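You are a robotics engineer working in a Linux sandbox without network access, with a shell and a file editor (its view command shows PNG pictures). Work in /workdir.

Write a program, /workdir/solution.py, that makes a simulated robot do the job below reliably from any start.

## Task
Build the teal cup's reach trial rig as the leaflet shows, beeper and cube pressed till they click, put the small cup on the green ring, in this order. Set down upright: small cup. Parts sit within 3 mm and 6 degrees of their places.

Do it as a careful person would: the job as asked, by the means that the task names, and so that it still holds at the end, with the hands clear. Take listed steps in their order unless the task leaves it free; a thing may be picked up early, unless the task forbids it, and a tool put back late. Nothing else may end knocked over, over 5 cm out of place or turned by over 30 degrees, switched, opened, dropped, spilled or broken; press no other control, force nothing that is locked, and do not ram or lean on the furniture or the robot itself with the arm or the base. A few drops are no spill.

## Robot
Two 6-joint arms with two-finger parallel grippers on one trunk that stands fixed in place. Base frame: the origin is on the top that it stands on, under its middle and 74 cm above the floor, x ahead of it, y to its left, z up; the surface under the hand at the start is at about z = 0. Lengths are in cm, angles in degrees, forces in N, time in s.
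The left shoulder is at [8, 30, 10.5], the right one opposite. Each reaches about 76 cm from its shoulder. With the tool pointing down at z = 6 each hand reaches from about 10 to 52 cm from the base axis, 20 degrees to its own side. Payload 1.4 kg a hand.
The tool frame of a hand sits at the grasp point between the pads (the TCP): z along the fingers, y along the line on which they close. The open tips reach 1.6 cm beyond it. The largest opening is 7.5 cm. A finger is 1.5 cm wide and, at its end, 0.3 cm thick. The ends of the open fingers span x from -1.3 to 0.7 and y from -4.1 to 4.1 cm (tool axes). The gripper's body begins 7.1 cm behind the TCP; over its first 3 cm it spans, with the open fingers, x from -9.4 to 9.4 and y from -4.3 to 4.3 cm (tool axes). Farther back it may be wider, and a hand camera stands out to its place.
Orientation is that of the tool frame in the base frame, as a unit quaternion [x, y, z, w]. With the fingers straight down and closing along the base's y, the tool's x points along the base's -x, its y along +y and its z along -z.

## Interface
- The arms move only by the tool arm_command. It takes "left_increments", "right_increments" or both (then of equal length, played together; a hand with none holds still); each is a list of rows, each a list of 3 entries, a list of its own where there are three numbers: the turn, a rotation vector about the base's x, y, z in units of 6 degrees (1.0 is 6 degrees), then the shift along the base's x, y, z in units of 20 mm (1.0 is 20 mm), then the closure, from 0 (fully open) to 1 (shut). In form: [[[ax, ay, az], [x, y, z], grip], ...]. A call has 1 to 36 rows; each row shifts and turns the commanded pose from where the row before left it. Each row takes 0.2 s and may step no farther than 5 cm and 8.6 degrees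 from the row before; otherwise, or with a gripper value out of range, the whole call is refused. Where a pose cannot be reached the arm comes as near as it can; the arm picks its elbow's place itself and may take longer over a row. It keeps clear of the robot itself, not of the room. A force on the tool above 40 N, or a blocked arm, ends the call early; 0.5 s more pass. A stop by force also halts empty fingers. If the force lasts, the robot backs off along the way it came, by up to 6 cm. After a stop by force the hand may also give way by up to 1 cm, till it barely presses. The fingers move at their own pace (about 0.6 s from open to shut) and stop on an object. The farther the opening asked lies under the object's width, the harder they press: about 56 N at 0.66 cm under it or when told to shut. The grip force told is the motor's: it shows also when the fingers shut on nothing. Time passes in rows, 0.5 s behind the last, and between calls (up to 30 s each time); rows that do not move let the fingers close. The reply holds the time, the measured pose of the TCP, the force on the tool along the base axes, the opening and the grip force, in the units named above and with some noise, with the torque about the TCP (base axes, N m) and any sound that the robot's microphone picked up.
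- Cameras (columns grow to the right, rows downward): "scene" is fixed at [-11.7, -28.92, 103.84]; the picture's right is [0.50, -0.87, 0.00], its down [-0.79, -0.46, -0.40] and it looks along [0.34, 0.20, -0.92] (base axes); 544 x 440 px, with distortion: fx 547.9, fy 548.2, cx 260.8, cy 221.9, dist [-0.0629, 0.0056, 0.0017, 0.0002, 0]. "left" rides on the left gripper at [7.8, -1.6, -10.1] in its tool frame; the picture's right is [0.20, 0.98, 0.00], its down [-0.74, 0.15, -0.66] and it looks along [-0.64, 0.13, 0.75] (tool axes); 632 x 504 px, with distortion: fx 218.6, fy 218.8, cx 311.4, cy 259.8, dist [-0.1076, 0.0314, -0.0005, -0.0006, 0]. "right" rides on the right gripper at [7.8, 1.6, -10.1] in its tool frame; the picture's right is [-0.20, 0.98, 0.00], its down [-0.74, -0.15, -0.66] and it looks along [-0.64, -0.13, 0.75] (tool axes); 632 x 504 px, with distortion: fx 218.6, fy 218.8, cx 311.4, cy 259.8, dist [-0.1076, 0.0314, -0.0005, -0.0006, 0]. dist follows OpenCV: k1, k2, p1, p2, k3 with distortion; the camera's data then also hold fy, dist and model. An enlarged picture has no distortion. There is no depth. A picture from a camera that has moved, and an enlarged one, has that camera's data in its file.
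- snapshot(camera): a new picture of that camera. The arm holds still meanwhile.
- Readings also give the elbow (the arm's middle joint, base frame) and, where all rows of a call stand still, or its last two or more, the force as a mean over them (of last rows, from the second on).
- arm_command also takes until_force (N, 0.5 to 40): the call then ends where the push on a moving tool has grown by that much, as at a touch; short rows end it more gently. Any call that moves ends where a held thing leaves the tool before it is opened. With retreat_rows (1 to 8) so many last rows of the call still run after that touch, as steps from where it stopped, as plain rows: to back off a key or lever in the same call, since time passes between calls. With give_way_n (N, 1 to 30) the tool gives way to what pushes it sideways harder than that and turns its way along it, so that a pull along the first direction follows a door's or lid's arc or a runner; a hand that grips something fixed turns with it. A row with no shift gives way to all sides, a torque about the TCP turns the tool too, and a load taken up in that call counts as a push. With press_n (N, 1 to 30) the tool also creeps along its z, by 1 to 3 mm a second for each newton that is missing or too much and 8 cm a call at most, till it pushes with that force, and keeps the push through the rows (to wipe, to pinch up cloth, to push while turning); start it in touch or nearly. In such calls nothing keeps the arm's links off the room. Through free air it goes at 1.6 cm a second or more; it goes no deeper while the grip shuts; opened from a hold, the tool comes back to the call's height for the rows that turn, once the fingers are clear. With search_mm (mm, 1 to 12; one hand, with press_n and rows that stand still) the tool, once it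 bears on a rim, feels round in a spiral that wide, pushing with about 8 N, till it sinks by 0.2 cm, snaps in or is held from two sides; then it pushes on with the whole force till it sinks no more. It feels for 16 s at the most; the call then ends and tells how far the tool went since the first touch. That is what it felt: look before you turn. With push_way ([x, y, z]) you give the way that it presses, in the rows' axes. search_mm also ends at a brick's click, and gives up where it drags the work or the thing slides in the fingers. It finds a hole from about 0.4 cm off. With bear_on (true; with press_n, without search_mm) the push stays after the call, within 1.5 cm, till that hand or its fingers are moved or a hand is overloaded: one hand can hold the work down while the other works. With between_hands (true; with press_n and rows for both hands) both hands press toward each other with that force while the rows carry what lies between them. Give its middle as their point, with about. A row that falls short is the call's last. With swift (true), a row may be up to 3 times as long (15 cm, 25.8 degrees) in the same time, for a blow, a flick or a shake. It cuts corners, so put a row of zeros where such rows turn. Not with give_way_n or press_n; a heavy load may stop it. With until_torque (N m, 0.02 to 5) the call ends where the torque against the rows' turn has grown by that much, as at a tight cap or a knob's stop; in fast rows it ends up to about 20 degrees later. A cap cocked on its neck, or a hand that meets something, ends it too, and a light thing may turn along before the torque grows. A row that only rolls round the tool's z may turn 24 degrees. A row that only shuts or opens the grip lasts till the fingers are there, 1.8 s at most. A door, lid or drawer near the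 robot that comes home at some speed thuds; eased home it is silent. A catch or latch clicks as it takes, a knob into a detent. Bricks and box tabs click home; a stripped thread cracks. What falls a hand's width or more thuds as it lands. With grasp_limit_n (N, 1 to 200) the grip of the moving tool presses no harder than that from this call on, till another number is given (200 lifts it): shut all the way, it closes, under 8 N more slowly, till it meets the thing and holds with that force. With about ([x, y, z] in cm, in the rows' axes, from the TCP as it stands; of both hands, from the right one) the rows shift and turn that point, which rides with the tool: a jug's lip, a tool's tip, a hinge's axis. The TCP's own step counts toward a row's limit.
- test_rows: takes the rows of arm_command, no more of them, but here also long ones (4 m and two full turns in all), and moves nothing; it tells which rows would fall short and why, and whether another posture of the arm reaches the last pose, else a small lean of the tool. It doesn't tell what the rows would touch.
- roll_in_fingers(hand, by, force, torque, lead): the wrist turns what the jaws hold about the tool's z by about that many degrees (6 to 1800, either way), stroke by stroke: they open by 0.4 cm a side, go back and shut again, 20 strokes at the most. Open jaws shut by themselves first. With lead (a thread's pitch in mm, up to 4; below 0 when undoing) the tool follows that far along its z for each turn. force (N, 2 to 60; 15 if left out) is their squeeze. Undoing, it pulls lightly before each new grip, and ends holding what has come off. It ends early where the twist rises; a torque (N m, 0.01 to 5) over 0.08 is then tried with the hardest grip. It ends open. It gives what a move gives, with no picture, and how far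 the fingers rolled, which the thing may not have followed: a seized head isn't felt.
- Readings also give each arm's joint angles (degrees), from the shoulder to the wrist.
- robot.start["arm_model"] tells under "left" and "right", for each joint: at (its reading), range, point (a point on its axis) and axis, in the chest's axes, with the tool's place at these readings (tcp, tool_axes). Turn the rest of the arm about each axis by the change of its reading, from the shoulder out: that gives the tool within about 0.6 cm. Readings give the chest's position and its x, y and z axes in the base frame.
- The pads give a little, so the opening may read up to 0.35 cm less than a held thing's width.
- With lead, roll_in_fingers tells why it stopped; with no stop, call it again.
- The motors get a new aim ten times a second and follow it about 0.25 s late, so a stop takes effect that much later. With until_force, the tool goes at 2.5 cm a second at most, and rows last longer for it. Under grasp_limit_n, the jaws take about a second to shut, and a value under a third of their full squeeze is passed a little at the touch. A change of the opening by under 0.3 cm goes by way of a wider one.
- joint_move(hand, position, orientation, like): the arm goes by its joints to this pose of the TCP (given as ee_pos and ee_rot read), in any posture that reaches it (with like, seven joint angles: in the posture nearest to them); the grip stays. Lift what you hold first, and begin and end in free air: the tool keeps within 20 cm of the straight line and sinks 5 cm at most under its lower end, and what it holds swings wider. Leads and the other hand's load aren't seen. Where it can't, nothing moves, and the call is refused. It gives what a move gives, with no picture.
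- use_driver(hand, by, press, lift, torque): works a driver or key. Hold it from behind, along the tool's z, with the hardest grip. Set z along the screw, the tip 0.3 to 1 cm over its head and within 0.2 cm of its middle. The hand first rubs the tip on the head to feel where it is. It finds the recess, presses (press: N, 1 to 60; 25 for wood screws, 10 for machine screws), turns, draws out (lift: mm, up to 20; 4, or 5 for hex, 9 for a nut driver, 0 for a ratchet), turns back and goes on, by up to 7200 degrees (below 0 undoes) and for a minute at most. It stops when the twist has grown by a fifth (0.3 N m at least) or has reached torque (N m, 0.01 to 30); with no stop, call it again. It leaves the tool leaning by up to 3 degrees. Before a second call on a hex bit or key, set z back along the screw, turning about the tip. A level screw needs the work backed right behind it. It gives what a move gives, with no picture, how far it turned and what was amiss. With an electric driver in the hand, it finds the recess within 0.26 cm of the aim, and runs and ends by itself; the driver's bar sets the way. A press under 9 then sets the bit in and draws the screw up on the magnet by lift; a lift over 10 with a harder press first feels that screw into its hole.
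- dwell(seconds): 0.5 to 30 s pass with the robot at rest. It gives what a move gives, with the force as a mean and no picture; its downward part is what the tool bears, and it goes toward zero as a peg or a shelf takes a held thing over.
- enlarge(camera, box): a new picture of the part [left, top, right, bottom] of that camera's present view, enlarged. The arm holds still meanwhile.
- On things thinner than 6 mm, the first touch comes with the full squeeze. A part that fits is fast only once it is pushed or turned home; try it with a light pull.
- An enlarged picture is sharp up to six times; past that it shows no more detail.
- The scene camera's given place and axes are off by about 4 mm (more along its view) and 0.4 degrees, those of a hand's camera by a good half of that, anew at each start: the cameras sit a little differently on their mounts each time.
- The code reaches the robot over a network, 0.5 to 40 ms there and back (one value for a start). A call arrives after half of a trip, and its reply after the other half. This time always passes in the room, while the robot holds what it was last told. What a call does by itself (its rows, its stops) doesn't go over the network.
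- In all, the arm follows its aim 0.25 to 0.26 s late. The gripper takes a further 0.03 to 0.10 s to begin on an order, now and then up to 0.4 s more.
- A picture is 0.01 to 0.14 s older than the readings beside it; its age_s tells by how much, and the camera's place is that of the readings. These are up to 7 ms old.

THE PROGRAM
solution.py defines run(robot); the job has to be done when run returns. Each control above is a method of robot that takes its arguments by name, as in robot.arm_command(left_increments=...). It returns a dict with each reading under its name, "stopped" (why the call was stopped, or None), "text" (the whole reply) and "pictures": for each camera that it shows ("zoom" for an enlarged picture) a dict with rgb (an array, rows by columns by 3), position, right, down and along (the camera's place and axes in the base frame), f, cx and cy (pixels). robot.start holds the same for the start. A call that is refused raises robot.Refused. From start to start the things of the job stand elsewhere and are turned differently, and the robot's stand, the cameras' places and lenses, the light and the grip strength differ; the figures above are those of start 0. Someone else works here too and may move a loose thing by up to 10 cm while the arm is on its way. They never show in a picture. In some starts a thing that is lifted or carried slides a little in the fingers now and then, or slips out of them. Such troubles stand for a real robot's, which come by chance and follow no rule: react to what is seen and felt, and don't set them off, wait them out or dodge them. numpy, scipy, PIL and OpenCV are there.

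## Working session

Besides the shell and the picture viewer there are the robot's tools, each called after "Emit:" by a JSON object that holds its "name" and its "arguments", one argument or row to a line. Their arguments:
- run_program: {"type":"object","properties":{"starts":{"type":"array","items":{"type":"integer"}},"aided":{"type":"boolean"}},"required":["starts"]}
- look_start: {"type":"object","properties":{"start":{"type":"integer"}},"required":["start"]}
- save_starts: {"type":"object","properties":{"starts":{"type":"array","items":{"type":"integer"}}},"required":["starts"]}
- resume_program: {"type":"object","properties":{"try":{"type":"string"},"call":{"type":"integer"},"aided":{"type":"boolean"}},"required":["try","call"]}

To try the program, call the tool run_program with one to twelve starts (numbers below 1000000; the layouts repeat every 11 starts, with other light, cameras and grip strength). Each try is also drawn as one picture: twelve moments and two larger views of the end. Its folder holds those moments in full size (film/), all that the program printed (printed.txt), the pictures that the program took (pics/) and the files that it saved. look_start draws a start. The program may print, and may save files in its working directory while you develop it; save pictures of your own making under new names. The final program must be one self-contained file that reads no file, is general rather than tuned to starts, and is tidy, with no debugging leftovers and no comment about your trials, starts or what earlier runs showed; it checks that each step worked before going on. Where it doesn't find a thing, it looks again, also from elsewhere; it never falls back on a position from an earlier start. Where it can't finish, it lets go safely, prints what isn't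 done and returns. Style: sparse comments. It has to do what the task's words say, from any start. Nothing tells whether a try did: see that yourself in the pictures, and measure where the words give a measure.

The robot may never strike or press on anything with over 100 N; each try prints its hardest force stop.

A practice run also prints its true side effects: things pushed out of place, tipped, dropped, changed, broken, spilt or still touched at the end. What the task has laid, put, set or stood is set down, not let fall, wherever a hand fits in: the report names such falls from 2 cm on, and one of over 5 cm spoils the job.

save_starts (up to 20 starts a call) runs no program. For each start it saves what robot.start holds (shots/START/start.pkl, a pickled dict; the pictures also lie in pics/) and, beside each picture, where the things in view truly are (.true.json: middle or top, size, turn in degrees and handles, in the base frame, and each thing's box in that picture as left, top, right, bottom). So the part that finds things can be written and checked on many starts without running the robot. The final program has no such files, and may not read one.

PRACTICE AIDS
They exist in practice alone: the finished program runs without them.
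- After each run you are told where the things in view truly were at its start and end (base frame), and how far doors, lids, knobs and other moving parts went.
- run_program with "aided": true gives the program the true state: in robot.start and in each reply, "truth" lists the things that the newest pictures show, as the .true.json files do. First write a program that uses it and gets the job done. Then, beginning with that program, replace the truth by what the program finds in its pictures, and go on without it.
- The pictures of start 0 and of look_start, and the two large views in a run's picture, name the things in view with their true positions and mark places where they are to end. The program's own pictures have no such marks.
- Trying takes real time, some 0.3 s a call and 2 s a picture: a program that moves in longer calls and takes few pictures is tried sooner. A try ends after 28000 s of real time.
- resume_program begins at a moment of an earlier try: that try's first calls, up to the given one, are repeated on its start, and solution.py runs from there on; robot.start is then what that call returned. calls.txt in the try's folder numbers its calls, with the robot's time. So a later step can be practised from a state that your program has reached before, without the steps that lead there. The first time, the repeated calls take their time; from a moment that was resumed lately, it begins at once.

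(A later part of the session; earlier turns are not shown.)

```bash
cd /workdir && ls && ls src && wc -l src/*.py && cat build.sh
```

```text
__pycache__
build.sh
debug.py
dev.py
dims.json
dims.py
exp_head.py
kin.py
mont.py
pics
rect.py
runs
sec.sh
shots
solution.py
src
start0
stat.py
t1.py
t10.py
t11.py
t12.py
t13.py
t14.py
t15.py
t16.py
t17.py
t18.py
t19.py
t2.py
t20.py
t21.py
t22.py
t23.py
t24.py
t25.py
t26.py
t27.py
t28.py
t29.py
t3.py
t30.py
t31.py
t32.py
t33.py
t34.py
t35.py
t36.py
t37.py
t38.py
t4.py
t5.py
t6.py
t7.py
t8.py
t9.py
tmp
a_geom.py
b_shapes.py
c_vision.py
d_arm.py
e_world.py
f_plan.py
g_job.py
   94 src/a_geom.py
  229 src/b_shapes.py
  319 src/c_vision.py
  199 src/d_arm.py
  216 src/e_world.py
  137 src/f_plan.py
  506 src/g_job.py
 1700 total
#!/bin/bash
# ./build.sh [debug [STOP_AFTER]]
cd /workdir; cat src/[a-z]_*.py > solution.py
if [ "$1" = debug ]; then printf '\nVERBOSE = True\nSTOP_AFTER = "%s"\n' "$2" >> solution.py; cat debug.py >> solution.py; fi
python3 -m py_compile solution.py && wc -l solution.py
```

```bash
cd /workdir && cat src/a_geom.py src/b_shapes.py
```

```text
"""Builds the reach trial rig with the right arm, guided by model fits in its hand camera's pictures."""
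from dataclasses import dataclass

import cv2
import numpy as np
from scipy.ndimage import maximum_filter1d
from scipy.spatial import ConvexHull
from scipy.spatial.transform import Rotation

DEG = np.pi / 180
UP = np.array([0.0, 0.0, 1.0])


class Trouble(Exception):
    """A step did not work out."""


class Lost(Exception):
    """A thing can't be got at any more."""


# ---------------------------------------------------------------- geometry

def frame(position=(0, 0, 0), yaw=0.0):
    T = np.eye(4)
    c, s = np.cos(yaw * DEG), np.sin(yaw * DEG)
    T[:2, :2] = [[c, -s], [s, c]]
    T[:3, 3] = position
    return T


def tool_frame(position, yaw=0.0, lean=0.0, roll=0.0):
    """Fingers down; a positive lean swings their tips away from the camera's side."""
    T = frame(position)
    T[:3, :3] = Rotation.from_euler("ZYX", [yaw, -lean, roll], degrees=True).as_matrix() * [-1, 1, -1]
    return T


def inverse(T):
    return np.linalg.inv(T)


def apply(T, points):
    points = np.asarray(points, float)
    if T.ndim == 2:
        return points @ T[:3, :3].T + T[:3, 3]
    return (T[..., :3, :3] @ points[..., None])[..., 0] + T[..., :3, 3]


def turn(vector):
    """Rotation matrices for rotation vectors."""
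    angle = norm(vector)[..., None, None] + 1e-12
    K = np.cross(np.eye(3), vector[..., None, :]) / angle
    return np.eye(3) + np.sin(angle) * K + (1 - np.cos(angle)) * K @ K


def nudged(T, twist):
    """T shifted by twist[:3] and turned about its own origin by twist[3:], both in the outer axes."""
    out = T + np.zeros(twist.shape[:-1] + (4, 4))
    out[..., :3, 3] += twist[..., :3]
    out[..., :3, :3] = turn(twist[..., 3:]) @ out[..., :3, :3]
    return out


def twist_between(A, B):
    R = B[..., :3, :3] @ np.swapaxes(A[..., :3, :3], -1, -2)
    vector = Rotation.from_matrix(R.reshape(-1, 3, 3)).as_rotvec().reshape(R.shape[:-1])
    return np.concatenate([B[..., :3, 3] - A[..., :3, 3], vector], -1)


def raised(T, height):
    return frame((0, 0, height)) @ T


def yaw_of(T):
    return np.arctan2(T[1, 0], T[0, 0]) / DEG


def tilt_of(T):
    return np.arccos(np.clip(T[2, 2], -1, 1)) / DEG


def wrap(angle, period=360.0):
    return (angle + period / 2) % period - period / 2


def norm(v):
    return np.linalg.norm(v, axis=-1)


def spread(shift, turn):
    """Standard deviations of a twist, from cm and degrees."""
    return np.r_[np.broadcast_to(shift, 3), np.broadcast_to(turn, 3) * DEG]


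# ---------------------------------------------------------------- shapes

PAINT = dict(
    wood=(205, 165, 100), board=(170, 125, 75), plate=(128, 125, 125), dark=(48, 46, 46), green=(55, 135, 55),
    blue=(50, 80, 180), white=(200, 195, 190), orange=(215, 100, 35), metal=(185, 175, 165), slot=(95, 88, 82),
    teal=(58, 122, 106), yellow=(215, 185, 7), lining=(170, 165, 155), hand=(48, 46, 46))
MATERIAL = {name: k for k, name in enumerate(PAINT)}
TONE_AXES = np.array([[0.2, 0.2, 0.2], [1.0, -1.0, 0.0], [0.45, 0.45, -0.9]], np.float32)


def tone(rgb):
    """Log brightness and two log colour ratios: differences of these don't depend on the light."""
    return np.log(np.asarray(rgb, np.float32) + 10) @ TONE_AXES.T


TONES = tone(list(PAINT.values()))


class Block:
    """A convex solid, given by its corners."""

    def __init__(self, corners, paint):
        self.corners = np.asarray(corners, float)
        self.material = MATERIAL[paint]
        self.planes = np.unique(ConvexHull(self.corners).equations.round(6), axis=0)

    def hit(self, origin, rays):
        rate = rays @ self.planes[:, :3].T
        rate[np.abs(rate) < 1e-9] = 1e-9
        t = -(self.planes[:, :3] @ origin + self.planes[:, 3]) / rate
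        entry = np.where(rate < 0, t, -np.inf)
        face, near = entry.argmax(1), entry.max(1)
        met = (near > 0) & (near < np.where(rate > 0, t, np.inf).min(1))
        return np.where(met, near, np.inf), self.planes[face, :3]

    def edges(self, eye, step):
        on = np.abs(self.corners @ self.planes[:, :3].T + self.planes[:, 3]) < 1e-4
        pairs = np.argwhere(np.triu(on.astype(int) @ on.T >= 2, 1))
        return [line(self.corners[i], self.corners[j], step) for i, j in pairs]


class Tube:
    """An upright tube, or a cylinder if it has no bore."""

    def __init__(self, x, y, bore, radius, z0, z1, paint):
        self.centre = np.array([x, y, 0.0])
        self.bore, self.radius, self.z0, self.z1 = bore, radius, z0, z1
        self.material = MATERIAL[paint]
        self.corners = np.array([[x + a, y + b, z] for a in (-radius, radius) for b in (-radius, radius) for z in (z0, z1)])

    def hit(self, origin, rays):
        o = origin - self.centre
        best, normal = np.full(len(rays), np.inf), np.zeros_like(rays)
        a, b = (rays[:, :2] ** 2).sum(1) + 1e-12, rays[:, :2] @ o[:2]
        for radius, side in ((self.radius, 1), (self.bore, -1)):
            if radius > 0:
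                root = b * b - a * (o[:2] @ o[:2] - radius ** 2)
                t = (-b - side * np.sqrt(np.abs(root))) / a
                p = o + t[:, None] * rays
                met = (root > 0) & (t > 0) & (t < best) & (p[:, 2] > self.z0) & (p[:, 2] < self.z1)
                best[met], normal[met] = t[met], p[met] * [1, 1, 0] * side / radius
        for z, side in ((self.z1, 1), (self.z0, -1)):
            t = (z - o[2]) / np.where(np.abs(rays[:, 2]) < 1e-9, 1e-9, rays[:, 2])
            r = norm(o[:2] + t[:, None] * rays[:, :2])
            met = (t > 0) & (t < best) & (r >= self.bore) & (r <= self.radius)
            best[met], normal[met] = t[met], UP * side
        return best, normal

    def edges(self, eye, step):
        out = []
        for radius in filter(None, (self.bore, self.radius)):
            a = np.linspace(0, 2 * np.pi, max(16, int(2 * np.pi * radius / step)), endpoint=False)
            outward = np.c_[np.cos(a), np.sin(a), 0 * a]
            out += [(self.centre + radius * outward + UP * z, np.cross(UP, outward)) for z in (self.z0, self.z1)]
        to_eye = (eye - self.centre)[:2]
        if norm(to_eye) > self.radius:
            for side in (1, -1):
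                a = np.arctan2(to_eye[1], to_eye[0]) + side * np.arccos(self.radius / norm(to_eye))
                p = self.centre + self.radius * np.array([np.cos(a), np.sin(a), 0])
                out.append(line(p + UP * self.z0, p + UP * self.z1, step))
        return out


class Band(Tube):
    """A tube whose edges are too faint to be measured."""

    def edges(self, eye, step):
        return []


class Ring(Tube):
    """A level ring of round wire."""

    def __init__(self, x, y, z, radius, wire, paint):
        super().__init__(x, y, radius - wire, radius + wire, z - wire, z + wire, paint)
        self.middle, self.core, self.wire = np.array([x, y, z]), radius, wire

    def hit(self, origin, rays):
        t, normal = super().hit(origin, rays)
        near = np.flatnonzero(np.isfinite(t))
        for _ in range(14):
            p = origin + t[near, None] * rays[near] - self.middle
            out = p - p * [1, 1, 0] * self.core / norm(p[:, :2])[:, None]
            t[near] += norm(out) - self.wire
        normal[near] = out / norm(out)[:, None]
        t[near[norm(out) > self.wire + 0.002]] = np.inf
        return t, normal

    def edges(self, eye, step):
        a = np.linspace(0, 2 * np.pi, int(2 * np.pi * self.core / step), endpoint=False)
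        outward = np.c_[np.cos(a), np.sin(a), 0 * a]
        core, along = self.middle + self.core * outward, np.cross(UP, outward)
        across = np.cross(core - eye, along)
        return [(core + side * self.wire * across / norm(across)[:, None], along) for side in (-1, 1)]


def line(a, b, step):
    length = norm(b - a)
    count = max(1, int(round(length / step * min(1.0, (4.0 / length) ** 0.35))))
    if length < 0.2:
        count = 0
    shares = (np.arange(count) + 1.0) / (count + 1)
    return a + shares[:, None] * (b - a), np.tile((b - a) / length, (count, 1))


def box(x, y, size_x, size_y, z0, z1, paint):
    return Block([[x + a * size_x / 2, y + b * size_y / 2, z] for a in (-1, 1) for b in (-1, 1) for z in (z0, z1)], paint)


def collar(x, y, inner, outer, z0, z1, paint):
    wall, middle = (outer - inner) / 2, (outer + inner) / 4
    return ([box(x + s * middle, y, wall, outer, z0, z1, paint) for s in (-1, 1)]
            + [box(x, y + s * middle, outer, wall, z0, z1, paint) for s in (-1, 1)])


# Every thing has its origin in the middle of its underside; lengths are in cm.
PLATE_TOP, BOARD_TOP, SOCKET_TOP = 1.4, 0.8, 3.6
POST_X, POST_Y, POST_LENGTH = 8.0, 5.5, 11.0
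BEEPER_SEAT, CUP_SEAT = (-6.0, -2.0), (4.0, -2.5)
KIT = {"post 1": (-8.5, -0.5), "post 2": (-2.0, -0.5), "cube": (3.5, -0.5), "beeper": (10.0, -0.5),
       "screen": (0.0, 6.0), "rail": (-1.0, -7.5)}
SHAPES = {
    "base": [box(0, 0, 21.92, 15.9, 0, PLATE_TOP, "plate"),
             Tube(*BEEPER_SEAT, 2.06, 2.44, PLATE_TOP, 2.0, "dark"),
             Ring(*CUP_SEAT, 1.63, 4.01, 0.31, "green"),
             *[b for s in (-1, 1) for b in collar(s * POST_X, POST_Y, 2.2, 3.06, PLATE_TOP, SOCKET_TOP, "dark")],
             *[box(s * POST_X, POST_Y, 2.2, 2.2, PLATE_TOP, 1.45, "dark") for s in (-1, 1)]],
    "board": [box(0, 0, 24.96, 18.0, 0, BOARD_TOP, "board"),
              *[b for post in ("post 1", "post 2") for b in collar(*KIT[post], 2.36, 3.02, BOARD_TOP, 2.0, "board")],
              *[box(s * 5, KIT["screen"][1] + t * 0.7, 1.95, 0.8, BOARD_TOP, 2.4, "board") for s in (-1, 1) for t in (-1, 1)]],
    "beeper": [Tube(0, 0, 0, 1.96, 0, 2.34, "blue"), Tube(0, 0, 0, 1.39, 2.34, 2.37, "white")],
    "post": [box(0, 0, 0.8, 0.8, 0, POST_LENGTH - 0.02, "slot"), box(0, 0, 0.8, 0.8, POST_LENGTH - 0.02, POST_LENGTH, "metal"),
             *[box(a * 0.65, b * 0.65, 0.66, 0.66, 0, POST_LENGTH, "metal") for a in (-1, 1) for b in (-1, 1)]],
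    "screen": [box(0, 0, 14.93, 0.43, 0.02, 7.56, "orange")],
    "rail": [box(0, 0, 18.93, 2.85, 1.03, 1.8, "dark"), box(0, 0, 0.95, 0.95, 1.8, 3.0, "dark"),
             *[box(s * 8.025, 0, 2.88, 2.85, 0, 1.03, "dark") for s in (-1, 1)]],
    "cube": [box(0, 0, 3.6, 3.6, 0.01, 3.58, "white"), box(0, 0, 1.1, 1.1, 0, 0.01, "slot"),
             box(0, 0, 3.62, 2.56, 0.48, 3.04, "dark"), box(0, 0, 2.56, 3.62, 0.48, 3.04, "dark")],
    "cup": [Band(0, 0, 3.18, 3.31, 0, 3.03, "teal"), Tube(0, 0, 3.2, 3.312, 0.22, 0.38, "white"),
            Tube(0, 0, 3.18, 3.33, 3.03, 5.68, "yellow"), Tube(0, 0, 3.18, 3.31, 5.68, 8.08, "teal"),
            Tube(0, 0, 3.16, 3.18, 0.2, 6.85, "lining"), Band(0, 0, 0, 3.16, 0.15, 0.3, "lining")],
}


# Sections of a finger in the tool frame: z, x of its front and back, y of its inside and outside from the jaw's plane.
FINGER = np.array([[1.56, 0.55, -0.5, 0.02, 0.26], [-1.13, 0.57, -3.0, 0.165, 0.78], [-5.2, 0.58, -7.0, 0.39, 2.42],
                   [-7.1, 0.58, -7.0, 0.39, 2.42]])


def hand_shape(opening, margin=0.0, paint="hand"):
    """The gripper in its tool frame: two tapered fingers, the body and the motor."""
    solids = [Block([[x, side * (opening / 2 + y), z + margin] for z, front, back, inner, outer in FINGER[k:k + 2]
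                     for x in (front + margin, back - margin) for y in (inner - margin, outer + margin)], paint)
              for side in (-1, 1) for k in range(3)]
    return solids + [box(-4.1, 0, 10.6, 2 * max(4.8, opening / 2 + 2.6), -9.5, -6.0, "hand"), box(-4.4, 0, 6.6, 6.6, -18, -9.5, "hand")]


class Thing:
    """A rigid thing at an estimated pose. It moves along with its carrier: another thing, or "camera"."""

    def __init__(self, name, pose, solids=None, carrier=None):
        self.name, self.kind, self.pose, self.carrier = name, name.split()[0], pose, carrier
        self.solids = solids or SHAPES[self.kind]
        corners = np.vstack([s.corners for s in self.solids])
        self.low, self.high = corners.min(0), corners.max(0)
        self.middle, self.radius = (self.low + self.high) / 2, norm(self.high - self.low) / 2
        self.strayed = False

    @property
    def place(self):
        return self.pose[:3, 3]

    @property
    def centre(self):
        return apply(self.pose, self.middle)

    @property
    def top(self):
        return self.centre[2] + np.abs(self.pose[2, :3]) @ (self.high - self.middle)

    def tipped(self, tilt, yaw=0):
        """The move, in its own frame, that tips it over about its middle."""
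        return nudged(frame(self.middle, yaw), np.r_[0, 0, 0, frame(yaw=yaw)[:3, 1] * tilt * DEG]) @ frame(-self.middle)

    def at_rest(self, tilt):
        """Its pose when it lies tipped over on the origin."""
        pose = self.tipped(tilt)
        return raised(pose, np.abs(pose[2, :3]) @ (self.high - self.middle) - self.middle[2])


def cast(things, origin, rays):
    """Distance, material, normal and owner of what each unit ray meets first; the table lies behind it all."""
    distance = np.where(rays[:, 2] < -1e-3, -origin[2] / np.minimum(rays[:, 2], -1e-3), 1e3)
    material, owner = np.full(len(rays), MATERIAL["wood"]), np.full(len(rays), -1)
    normal = np.tile(UP, (len(rays), 1))
    for k, thing in enumerate(things):
        near = np.flatnonzero(norm(np.cross(rays, thing.centre - origin)) < thing.radius + 0.1)
        if not len(near):
            continue
        R = thing.pose[:3, :3]
        local_origin, local_rays = (origin - thing.place) @ R, rays[near] @ R
        for solid in thing.solids:
            t, n = solid.hit(local_origin, local_rays)
            met = t < distance[near]
            at = near[met]
            distance[at], material[at], normal[at], owner[at] = t[met], solid.material, n[met] @ R.T, k
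    return distance, material, normal, owner
```

```bash
cd /workdir && cat src/c_vision.py
```

```text
# ---------------------------------------------------------------- fitting shapes to pictures

class View:
    """A picture with its lens. The pose that goes with it is kept apart, since it is estimated."""

    def __init__(self, picture):
        self.rgb = np.asarray(picture["rgb"], np.float32)
        self.tones = tone(cv2.GaussianBlur(self.rgb, (0, 0), 0.6))
        self.size = np.array(self.rgb.shape[1::-1])
        self.focal = np.array([picture["f"], picture.get("fy") or picture["f"]], float)
        self.centre = np.array([picture["cx"], picture["cy"]], float)
        self.dist = np.zeros(5) if picture.get("dist") is None else np.asarray(picture["dist"], float)
        self.told = frame(picture["position"])
        axes = np.array([picture["right"], picture["down"], picture["along"]], float).T
        self.told[:3, :3] = Rotation.from_matrix(axes).as_matrix()

    def project(self, local):
        xy = local[..., :2] / np.maximum(local[..., 2:], 0.2)
        x, y = xy[..., 0], xy[..., 1]
        k1, k2, p1, p2, k3 = self.dist
        r2 = np.minimum(x * x + y * y, 6.0)
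        radial = 1 + r2 * (k1 + r2 * (k2 + r2 * k3))
        bent = np.stack([x * radial + 2 * p1 * x * y + p2 * (r2 + 2 * x * x),
                         y * radial + p1 * (r2 + 2 * y * y) + 2 * p2 * x * y], -1)
        return bent * self.focal + self.centre

    def inside(self, local, border=4):
        pixels = self.project(local)
        return (local[..., 2] > 2) & (pixels > border).all(-1) & (pixels < self.size - 1 - border).all(-1)


class Outline:
    """Points on the visible edges of some things in one view, with the change of tone to be expected across each."""

    def __init__(self, view, camera, things, fitted, gap=7.0):
        self.view = view
        eye, to_camera = camera[:3, 3], inverse(camera)
        parts = []
        for k in fitted:
            thing = things[k]
            step = np.clip(gap * norm(thing.centre - eye) / view.focal[0], 0.15, thing.radius / 4)
            local_eye = apply(inverse(thing.pose), eye)
            edges = [e for solid in thing.solids for e in solid.edges(local_eye, step)]
            local = np.vstack([e[0] for e in edges])
            parts.append((local, apply(thing.pose, local), np.vstack([e[1] for e in edges]) @ thing.pose[:3, :3].T,
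                          np.full(len(local), k)))
        local, points, tangents, owner = (np.concatenate(p) for p in zip(*parts))
        reach = norm(points - eye)
        rays = (points - eye) / reach[:, None]
        across = np.cross(rays, tangents)
        keep = view.inside(apply(to_camera, points)) & (norm(across) > 0.15)
        keep[keep] = cast(things, eye, rays[keep])[0] > reach[keep] - 0.06
        local, points, tangents, owner, rays = local[keep], points[keep], tangents[keep], owner[keep], rays[keep]
        across = across[keep] / norm(across[keep])[:, None]
        depth, material, normal, _ = zip(*(cast(things, eye, rays + s * across / view.focal[0]) for s in (-1, 1)))
        shade = [np.c_[0.27 * (np.maximum(n[:, 2], 0) - 1), np.zeros((len(n), 2))] for n in normal]
        change = TONES[material[1]] + shade[1] - TONES[material[0]] - shade[0]
        same = material[0] == material[1]
        crease = ((normal[0] * normal[1]).sum(1) < 0.5) | (np.abs(depth[0] - depth[1]) > 0.6)
        unsigned = norm(change) < 0.15
        keep = (~same | crease) & (material[0] != MATERIAL["hand"]) & (material[1] != MATERIAL["hand"])
        keep &= ~unsigned | (material[0] == MATERIAL["metal"]) | (material[1] == MATERIAL["metal"])
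        change[unsigned] = [0.2, 0, 0]
        self.local, self.owner, self.change, self.unsigned = local[keep], owner[keep], change[keep], unsigned[keep]
        self.weight = np.where(same, 0.35, np.clip(norm(change) / 0.45, 0.35, 1.0))[keep]
        seen = apply(to_camera, points[keep])
        pixels = view.project(seen)
        along = view.project(seen + 0.01 * tangents[keep] @ camera[:3, :3]) - pixels
        self.along = along / norm(along)[:, None]
        self.normal = self.along[:, ::-1] * [-1, 1]
        side = view.project(seen + 0.01 * across[keep] @ camera[:3, :3]) - pixels
        self.normal *= np.sign((side * self.normal).sum(1))[:, None]
        self.locate(camera, things)

    def locate(self, camera, things):
        """Pixels of the points, and how they move with the points."""
        self.points = np.zeros_like(self.local)
        for k in np.unique(self.owner):
            self.points[self.owner == k] = apply(things[k].pose, self.local[self.owner == k])
        seen = apply(inverse(camera), self.points)
        self.pixels = self.view.project(seen)
        self.slope = np.stack([self.view.project(seen + 1e-3 * axis) - self.pixels for axis in camera[:3, :3]], -1) / 1e-3

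    def strips(self, image, reach, sideways):
        offsets = np.arange(-reach, reach + 1)
        at = (self.pixels[:, None, None] + sideways[:, None, None] * self.along[:, None, None]
              + offsets[:, None] * self.normal[:, None, None]).astype(np.float32)
        flat = at.reshape(-1, len(offsets), 2)
        rows = [cv2.remap(image, part, None, cv2.INTER_LINEAR, borderMode=cv2.BORDER_REPLICATE)
                for part in np.array_split(flat, len(flat) // 30000 + 1)]
        return np.concatenate(rows).reshape(at.shape[:3] + (3,))

    def response(self, strips):
        """How well each place on the strips shows the expected edge: 1 is its full contrast."""
        step = strips[..., 3:, :] - strips[..., :-3, :]
        step = (step[..., 1:, :] + step[..., :-1, :]) / 2
        size = norm(self.change)[:, None, None]
        match = np.einsum("nabc,nc->nab", step, self.change.astype(np.float32)) / size
        match[self.unsigned] = np.abs(match[self.unsigned])
        stray = np.sqrt(np.maximum((step ** 2).sum(-1) - match ** 2, 0))
        return (match - 0.35 * stray) / size

    def field(self, reach):
        """Edge evidence around each point, for trying many poses at once."""
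        self.stride = max(3, reach // 6)
        sideways = np.arange(-(reach // self.stride), reach // self.stride + 1) * float(self.stride)
        response = self.response(self.strips(self.view.tones, reach + 2, sideways))
        crest = response >= maximum_filter1d(response, 3, axis=-1)
        return (np.clip((response - 0.1) / 0.35, 0, 1) * crest).astype(np.float32)

    def match(self, reach):
        """Picks the likeliest edge across each point, to a fraction of a pixel."""
        sideways = np.array([-1.5, 0.0, 1.5])
        response = self.response(self.strips(self.view.tones, reach + 4, sideways).mean(1, keepdims=True))[:, 0]
        offsets = np.arange(-reach - 2, reach + 3)
        crest = (response >= maximum_filter1d(response, 3, axis=-1)) & (np.abs(offsets) <= reach)
        merit = np.clip(response - 0.1, 0, 0.7) * crest * np.exp(-(offsets / (reach + 1.0)) ** 2)
        best, rows = np.clip(merit.argmax(1), 2, len(offsets) - 3), np.arange(len(merit))
        self.quality = np.clip((response[rows, best] - 0.12) / 0.25, 0, 1) * (merit.max(1) > 0)
        raw = self.strips(self.view.rgb, reach + 4, sideways).mean(1)
        around = raw[rows[:, None], best[:, None] + np.arange(5 + 2) - 1]
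        direction = around[:, 5] - around[:, 1]
        rise = np.einsum("nkc,nc->nk", np.diff(around, axis=1), direction)
        rise = np.maximum(rise - 0.3 * rise.max(1, keepdims=True), 0) + 1e-6
        fine = (rise * (np.arange(6) - 2.5)).sum(1) / rise.sum(1)
        self.target = self.pixels + (offsets[best] + fine)[:, None] * self.normal

    def error(self):
        return ((self.target - self.pixels) * self.normal).sum(1)


class Fit:
    """Adjusts a camera's pose and the poses of things until their edges lie on those in the camera's pictures.

    shared maps "camera" and some things to 6 x n matrices: their twists for n common errors of one sigma.
    own maps things to such matrices, or just sigmas, for errors of their own.
    Things that are not in used only hide others.
    """

    def __init__(self, views, camera, things, used, shared, own):
        self.views, self.things = views, things
        self.used = [k for k, thing in enumerate(things) if thing in used]
        self.first = {"camera": camera, **{thing: thing.pose for thing in things}}
        own = {key: np.diag(m)[:, m > 0] if m.ndim == 1 else m for key, m in own.items()}
        self.common = start = max([m.shape[1] for m in shared.values()], default=0)
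        size = start + sum(m.shape[1] for m in own.values())
        self.doubt = {key: np.zeros((6, size)) for key in {**shared, **own}}
        for key, matrix in shared.items():
            self.doubt[key][:, :self.common] = matrix
        for key, matrix in own.items():
            self.doubt[key][:, start:start + matrix.shape[1]] = matrix
            start += matrix.shape[1]
        self.found, self.information = [], np.eye(size)
        self.set(np.zeros(size))

    def set(self, state):
        self.state = state
        moved = {key: nudged(pose, self.doubt[key] @ state) if key in self.doubt else pose for key, pose in self.first.items()}
        self.camera = moved["camera"]
        for thing in self.things:
            by = thing.carrier
            thing.pose = moved[thing] if by not in moved else moved[by] @ inverse(self.first[by]) @ moved[thing]

    def undo(self):
        self.set(0 * self.state)

    def jacobian(self, outline, direction):
        pull = np.einsum("ni,nij->nj", direction, outline.slope)
        J = np.zeros((len(pull), len(self.state)))
        for key, matrix in self.doubt.items():
            along = np.array([key in (thing, thing.carrier) for thing in self.things])[outline.owner]
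            rows, pivot, sign = (~along, self.camera[:3, 3], -1) if key == "camera" else (along, key.place, 1)
            J[rows] += sign * np.c_[pull[rows], np.cross(outline.points[rows] - pivot, pull[rows])] @ matrix
        return J

    def search(self, tries=3000):
        """A particle search over all that is in doubt, in the first view."""
        outline = Outline(self.views[0], self.camera, self.things, self.used, 10.0)
        if len(outline.owner) < 8:
            return self
        across, along = (self.jacobian(outline, d) for d in (outline.normal, outline.along))
        sigma = np.percentile(norm(across), 80)
        _, effect, basis = np.linalg.svd(across, full_matrices=False)
        basis = basis[:max(1, (effect > 0.3 * len(across) ** 0.5).sum())]
        across, along = ((J @ basis.T).astype(np.float32) for J in (across, along))
        reach = int(np.clip(3 * sigma + 3, 6, 70))
        field = outline.field(reach)
        rows = np.arange(len(field)) * field[0].size
        random = np.random.default_rng(1)
        states = random.normal(size=(tries, len(basis))) * 1.2
        states[0] = 0
        scale = 0.4
        while True:
            slack = max(1.0, sigma * scale * 0.7)
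            pooled = cv2.GaussianBlur(maximum_filter1d(field, 2 * int(round(slack)) + 1, axis=-1).reshape(-1, field.shape[2]),
                                      (2 * int(slack) + 1, 1), 0).ravel()
            moves = states.astype(np.float32)
            i = np.clip(np.rint(moves @ along.T / outline.stride) + field.shape[1] // 2, 0, field.shape[1] - 1)
            j = np.clip(np.rint(moves @ across.T) + reach, 0, 2 * reach)
            score = pooled[rows + (i * field.shape[2] + j).astype(int)] @ outline.weight / outline.weight.sum()
            order = np.argsort(0.002 * (states ** 2).sum(1) - score)
            if sigma * scale < 0.7:
                break
            elite = states[order[:tries // 30]]
            states = np.repeat(elite, 20, axis=0)
            states = np.vstack([elite, states + random.normal(size=states.shape) * scale * random.uniform(0.3, 1, (len(states), 1))])
            scale *= 0.65
        self.set(self.state + states[order[0]] @ basis)
        return self

    def refine(self, reaches=(6, 4, 3, 2)):
        for reach in reaches:
            outlines = (Outline(view, self.camera, self.things, self.used) for view in self.views)
            self.found = [outline for outline in outlines if len(outline.owner)]
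            for outline in self.found:
                outline.match(reach)
            for _ in range(4):
                information, gradient = np.eye(len(self.state)), -self.state
                for outline in self.found:
                    J, error = self.jacobian(outline, outline.normal), outline.error()
                    weight = 0.5 * outline.weight * outline.quality / (1 + (error / (0.3 * reach)) ** 2) ** 1.5
                    information = information + J.T @ (J * weight[:, None])
                    gradient = gradient + J.T @ (weight * error)
                self.information = information
                self.set(self.state + np.linalg.solve(information, gradient))
                for outline in self.found:
                    outline.locate(self.camera, self.things)
        return self

    def support(self, thing):
        """The share of a thing's expected edges that the pictures show, and how many were expected."""
        total = agreed = 0.0
        for outline in self.found:
            rows = outline.owner == self.things.index(thing)
            total += outline.weight[rows].sum()
            agreed += (outline.weight * outline.quality * np.exp(-(outline.error() / 1.5) ** 2))[rows].sum()
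        return agreed / max(total, 1e-6), total


def surface_marks(things):
    """Points spread over the visible faces of things, with their normals, materials and weights."""
    middle = np.mean([thing.centre for thing in things], axis=0)
    random, found = np.random.default_rng(2), []
    for way in ((0, 0.1, 1), (1, 0, 0.7), (-1, 0, 0.7), (0, 1, 0.7), (0, -1, 0.7)):
        eye = middle + 40 * np.array(way)
        aims = np.vstack([apply(t.pose, random.uniform(t.low, t.high, (900, 3))) for t in things]) - eye
        rays = aims / norm(aims)[:, None]
        distance, material, normal, owner = cast(things, eye, rays)
        found.append(np.c_[eye + distance[:, None] * rays, normal, material][owner >= 0])
    found = random.permutation(np.vstack(found))
    plain = [m for m in np.unique(found[:, 6]) if m not in (MATERIAL["slot"], MATERIAL["lining"])]
    kinds = [m for m in plain if (found[:, 6] == m).mean() > 0.03]
    found = np.vstack([found[found[:, 6] == m][:120 // max(3, len(kinds))] for m in kinds])
    return found[:, :3], found[:, 3:6], found[:, 6].astype(int)


def paint_maps(view, camera, known):
    """How likely each pixel is to show each paint, judged against the table; known things are left blank."""
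    grid = np.stack(np.meshgrid(np.arange(10, 42), np.arange(-70, 25), [0]), -1).reshape(-1, 3)
    seen = apply(inverse(camera), grid)
    column, row = view.project(seen[view.inside(seen)]).astype(int).T
    table = view.tones[row, column]
    table = table[(table[:, 2] > 0.25) & (table[:, 0] > np.percentile(table[:, 0], 40))] if len(table) > 50 else []
    tones = view.tones + (TONES[MATERIAL["wood"]] - np.median(table, axis=0) if len(table) > 20 else 0)
    leeway = [0.3, 0.16, 0.16] + np.abs(TONES) * [0, 0.15, 0.15]
    odds = np.stack([1 / (1 + (((tones - t) / w) ** 2).sum(-1)) ** 2 for t, w in zip(TONES, leeway)])
    maps = odds / odds.max(0) * np.minimum(1, 6 * np.sqrt(odds))
    for solid, pose in ((s, thing.pose) for thing in known for s in thing.solids):
        corners = apply(inverse(camera) @ pose, solid.corners)
        if (corners[:, 2] > 1).all():
            blank = cv2.fillConvexPoly(np.zeros(maps.shape[1:], np.uint8), cv2.convexHull(view.project(corners).astype(np.int32)), 1)
            maps[:, blank > 0] = 0.15
    return maps.astype(np.float32)


def likely_poses(view, camera, maps, things, low, high, count):
    """The planar poses between low and high (x, y, height, yaw) at which a group of things best matches the paint maps.

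    A single thing's paint must also end at its outline.
    """
    points, normals, paints = surface_marks(things)
    random, to_camera = np.random.default_rng(3), inverse(camera)
    first = things[0]
    signs = np.stack(np.meshgrid(*[[-1, 0, 1]] * 3), -1).reshape(-1, 3)
    halo = first.middle + signs[norm(signs) > 1] * ((first.high - first.low) / 2 + 0.35)
    marks = np.vstack([points, apply(first.pose, halo)]).astype(np.float32)
    any_paint = maps[np.unique(paints)].max(0)

    def score(states):
        poses = to_camera @ nudged(np.eye(4), np.c_[states[:, :3], np.zeros((len(states), 2)), states[:, 3] * DEG])
        turned = np.swapaxes(poses[:, :3, :3], 1, 2).astype(np.float32)
        seen = marks @ turned + poses[:, None, :3, 3].astype(np.float32)
        column, row = np.moveaxis(np.clip(view.project(seen), 0, view.size - 1).astype(int), -1, 0)
        inside, n = view.inside(seen, 1), len(points)
        facing = (normals.astype(np.float32) @ turned * seen[:, :n]).sum(-1) < 0
        match = np.where(inside[:, :n], maps[paints, row[:, :n], column[:, :n]], 0.15) * facing
        total = np.mean([match[:, paints == m].sum(1) / (facing[:, paints == m].sum(1) + 1) for m in np.unique(paints)], axis=0)
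        if len(things) == 1:
            eye = inverse(poses @ first.pose)[:, None, :3, 3]
            a, b = (first.low - eye) / (halo - eye), (first.high - eye) / (halo - eye)
            clear = np.minimum(a, b).max(-1) > np.maximum(a, b).min(-1)
            spill = np.where(inside[:, n:], any_paint[row[:, n:], column[:, n:]], 0.5) * clear
            total *= 1 - 0.6 * (spill.sum(1) + 1) / (clear.sum(1) + 2)
        return total

    states = random.uniform(low, high, (int(np.prod(high[:2] - low[:2]) * 8), 4))
    scores = np.concatenate([score(part) for part in np.array_split(states, 8)])
    for step in (1.2, 0.8, 0.5, 0.3, 0.2, 0.15):
        best = np.argsort(-scores)[:300]
        tried = np.clip(states[best, None] + random.normal(size=(len(best), 12, 4)) * [step, step, 0, 10 * step], low, high)
        tried[:, 0] = states[best]
        results = score(tried.reshape(-1, 4)).reshape(len(best), -1)
        states, scores = tried[np.arange(len(best)), results.argmax(1)], results.max(1)
    chosen = []
    for k in np.argsort(-scores):
        if len(chosen) < count and scores[k] > 0.25 and all(norm(states[k, :2] - states[j, :2]) > 2 for j in chosen):
            chosen.append(k)
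    return [frame(states[k, :3], states[k, 3]) for k in chosen]
```

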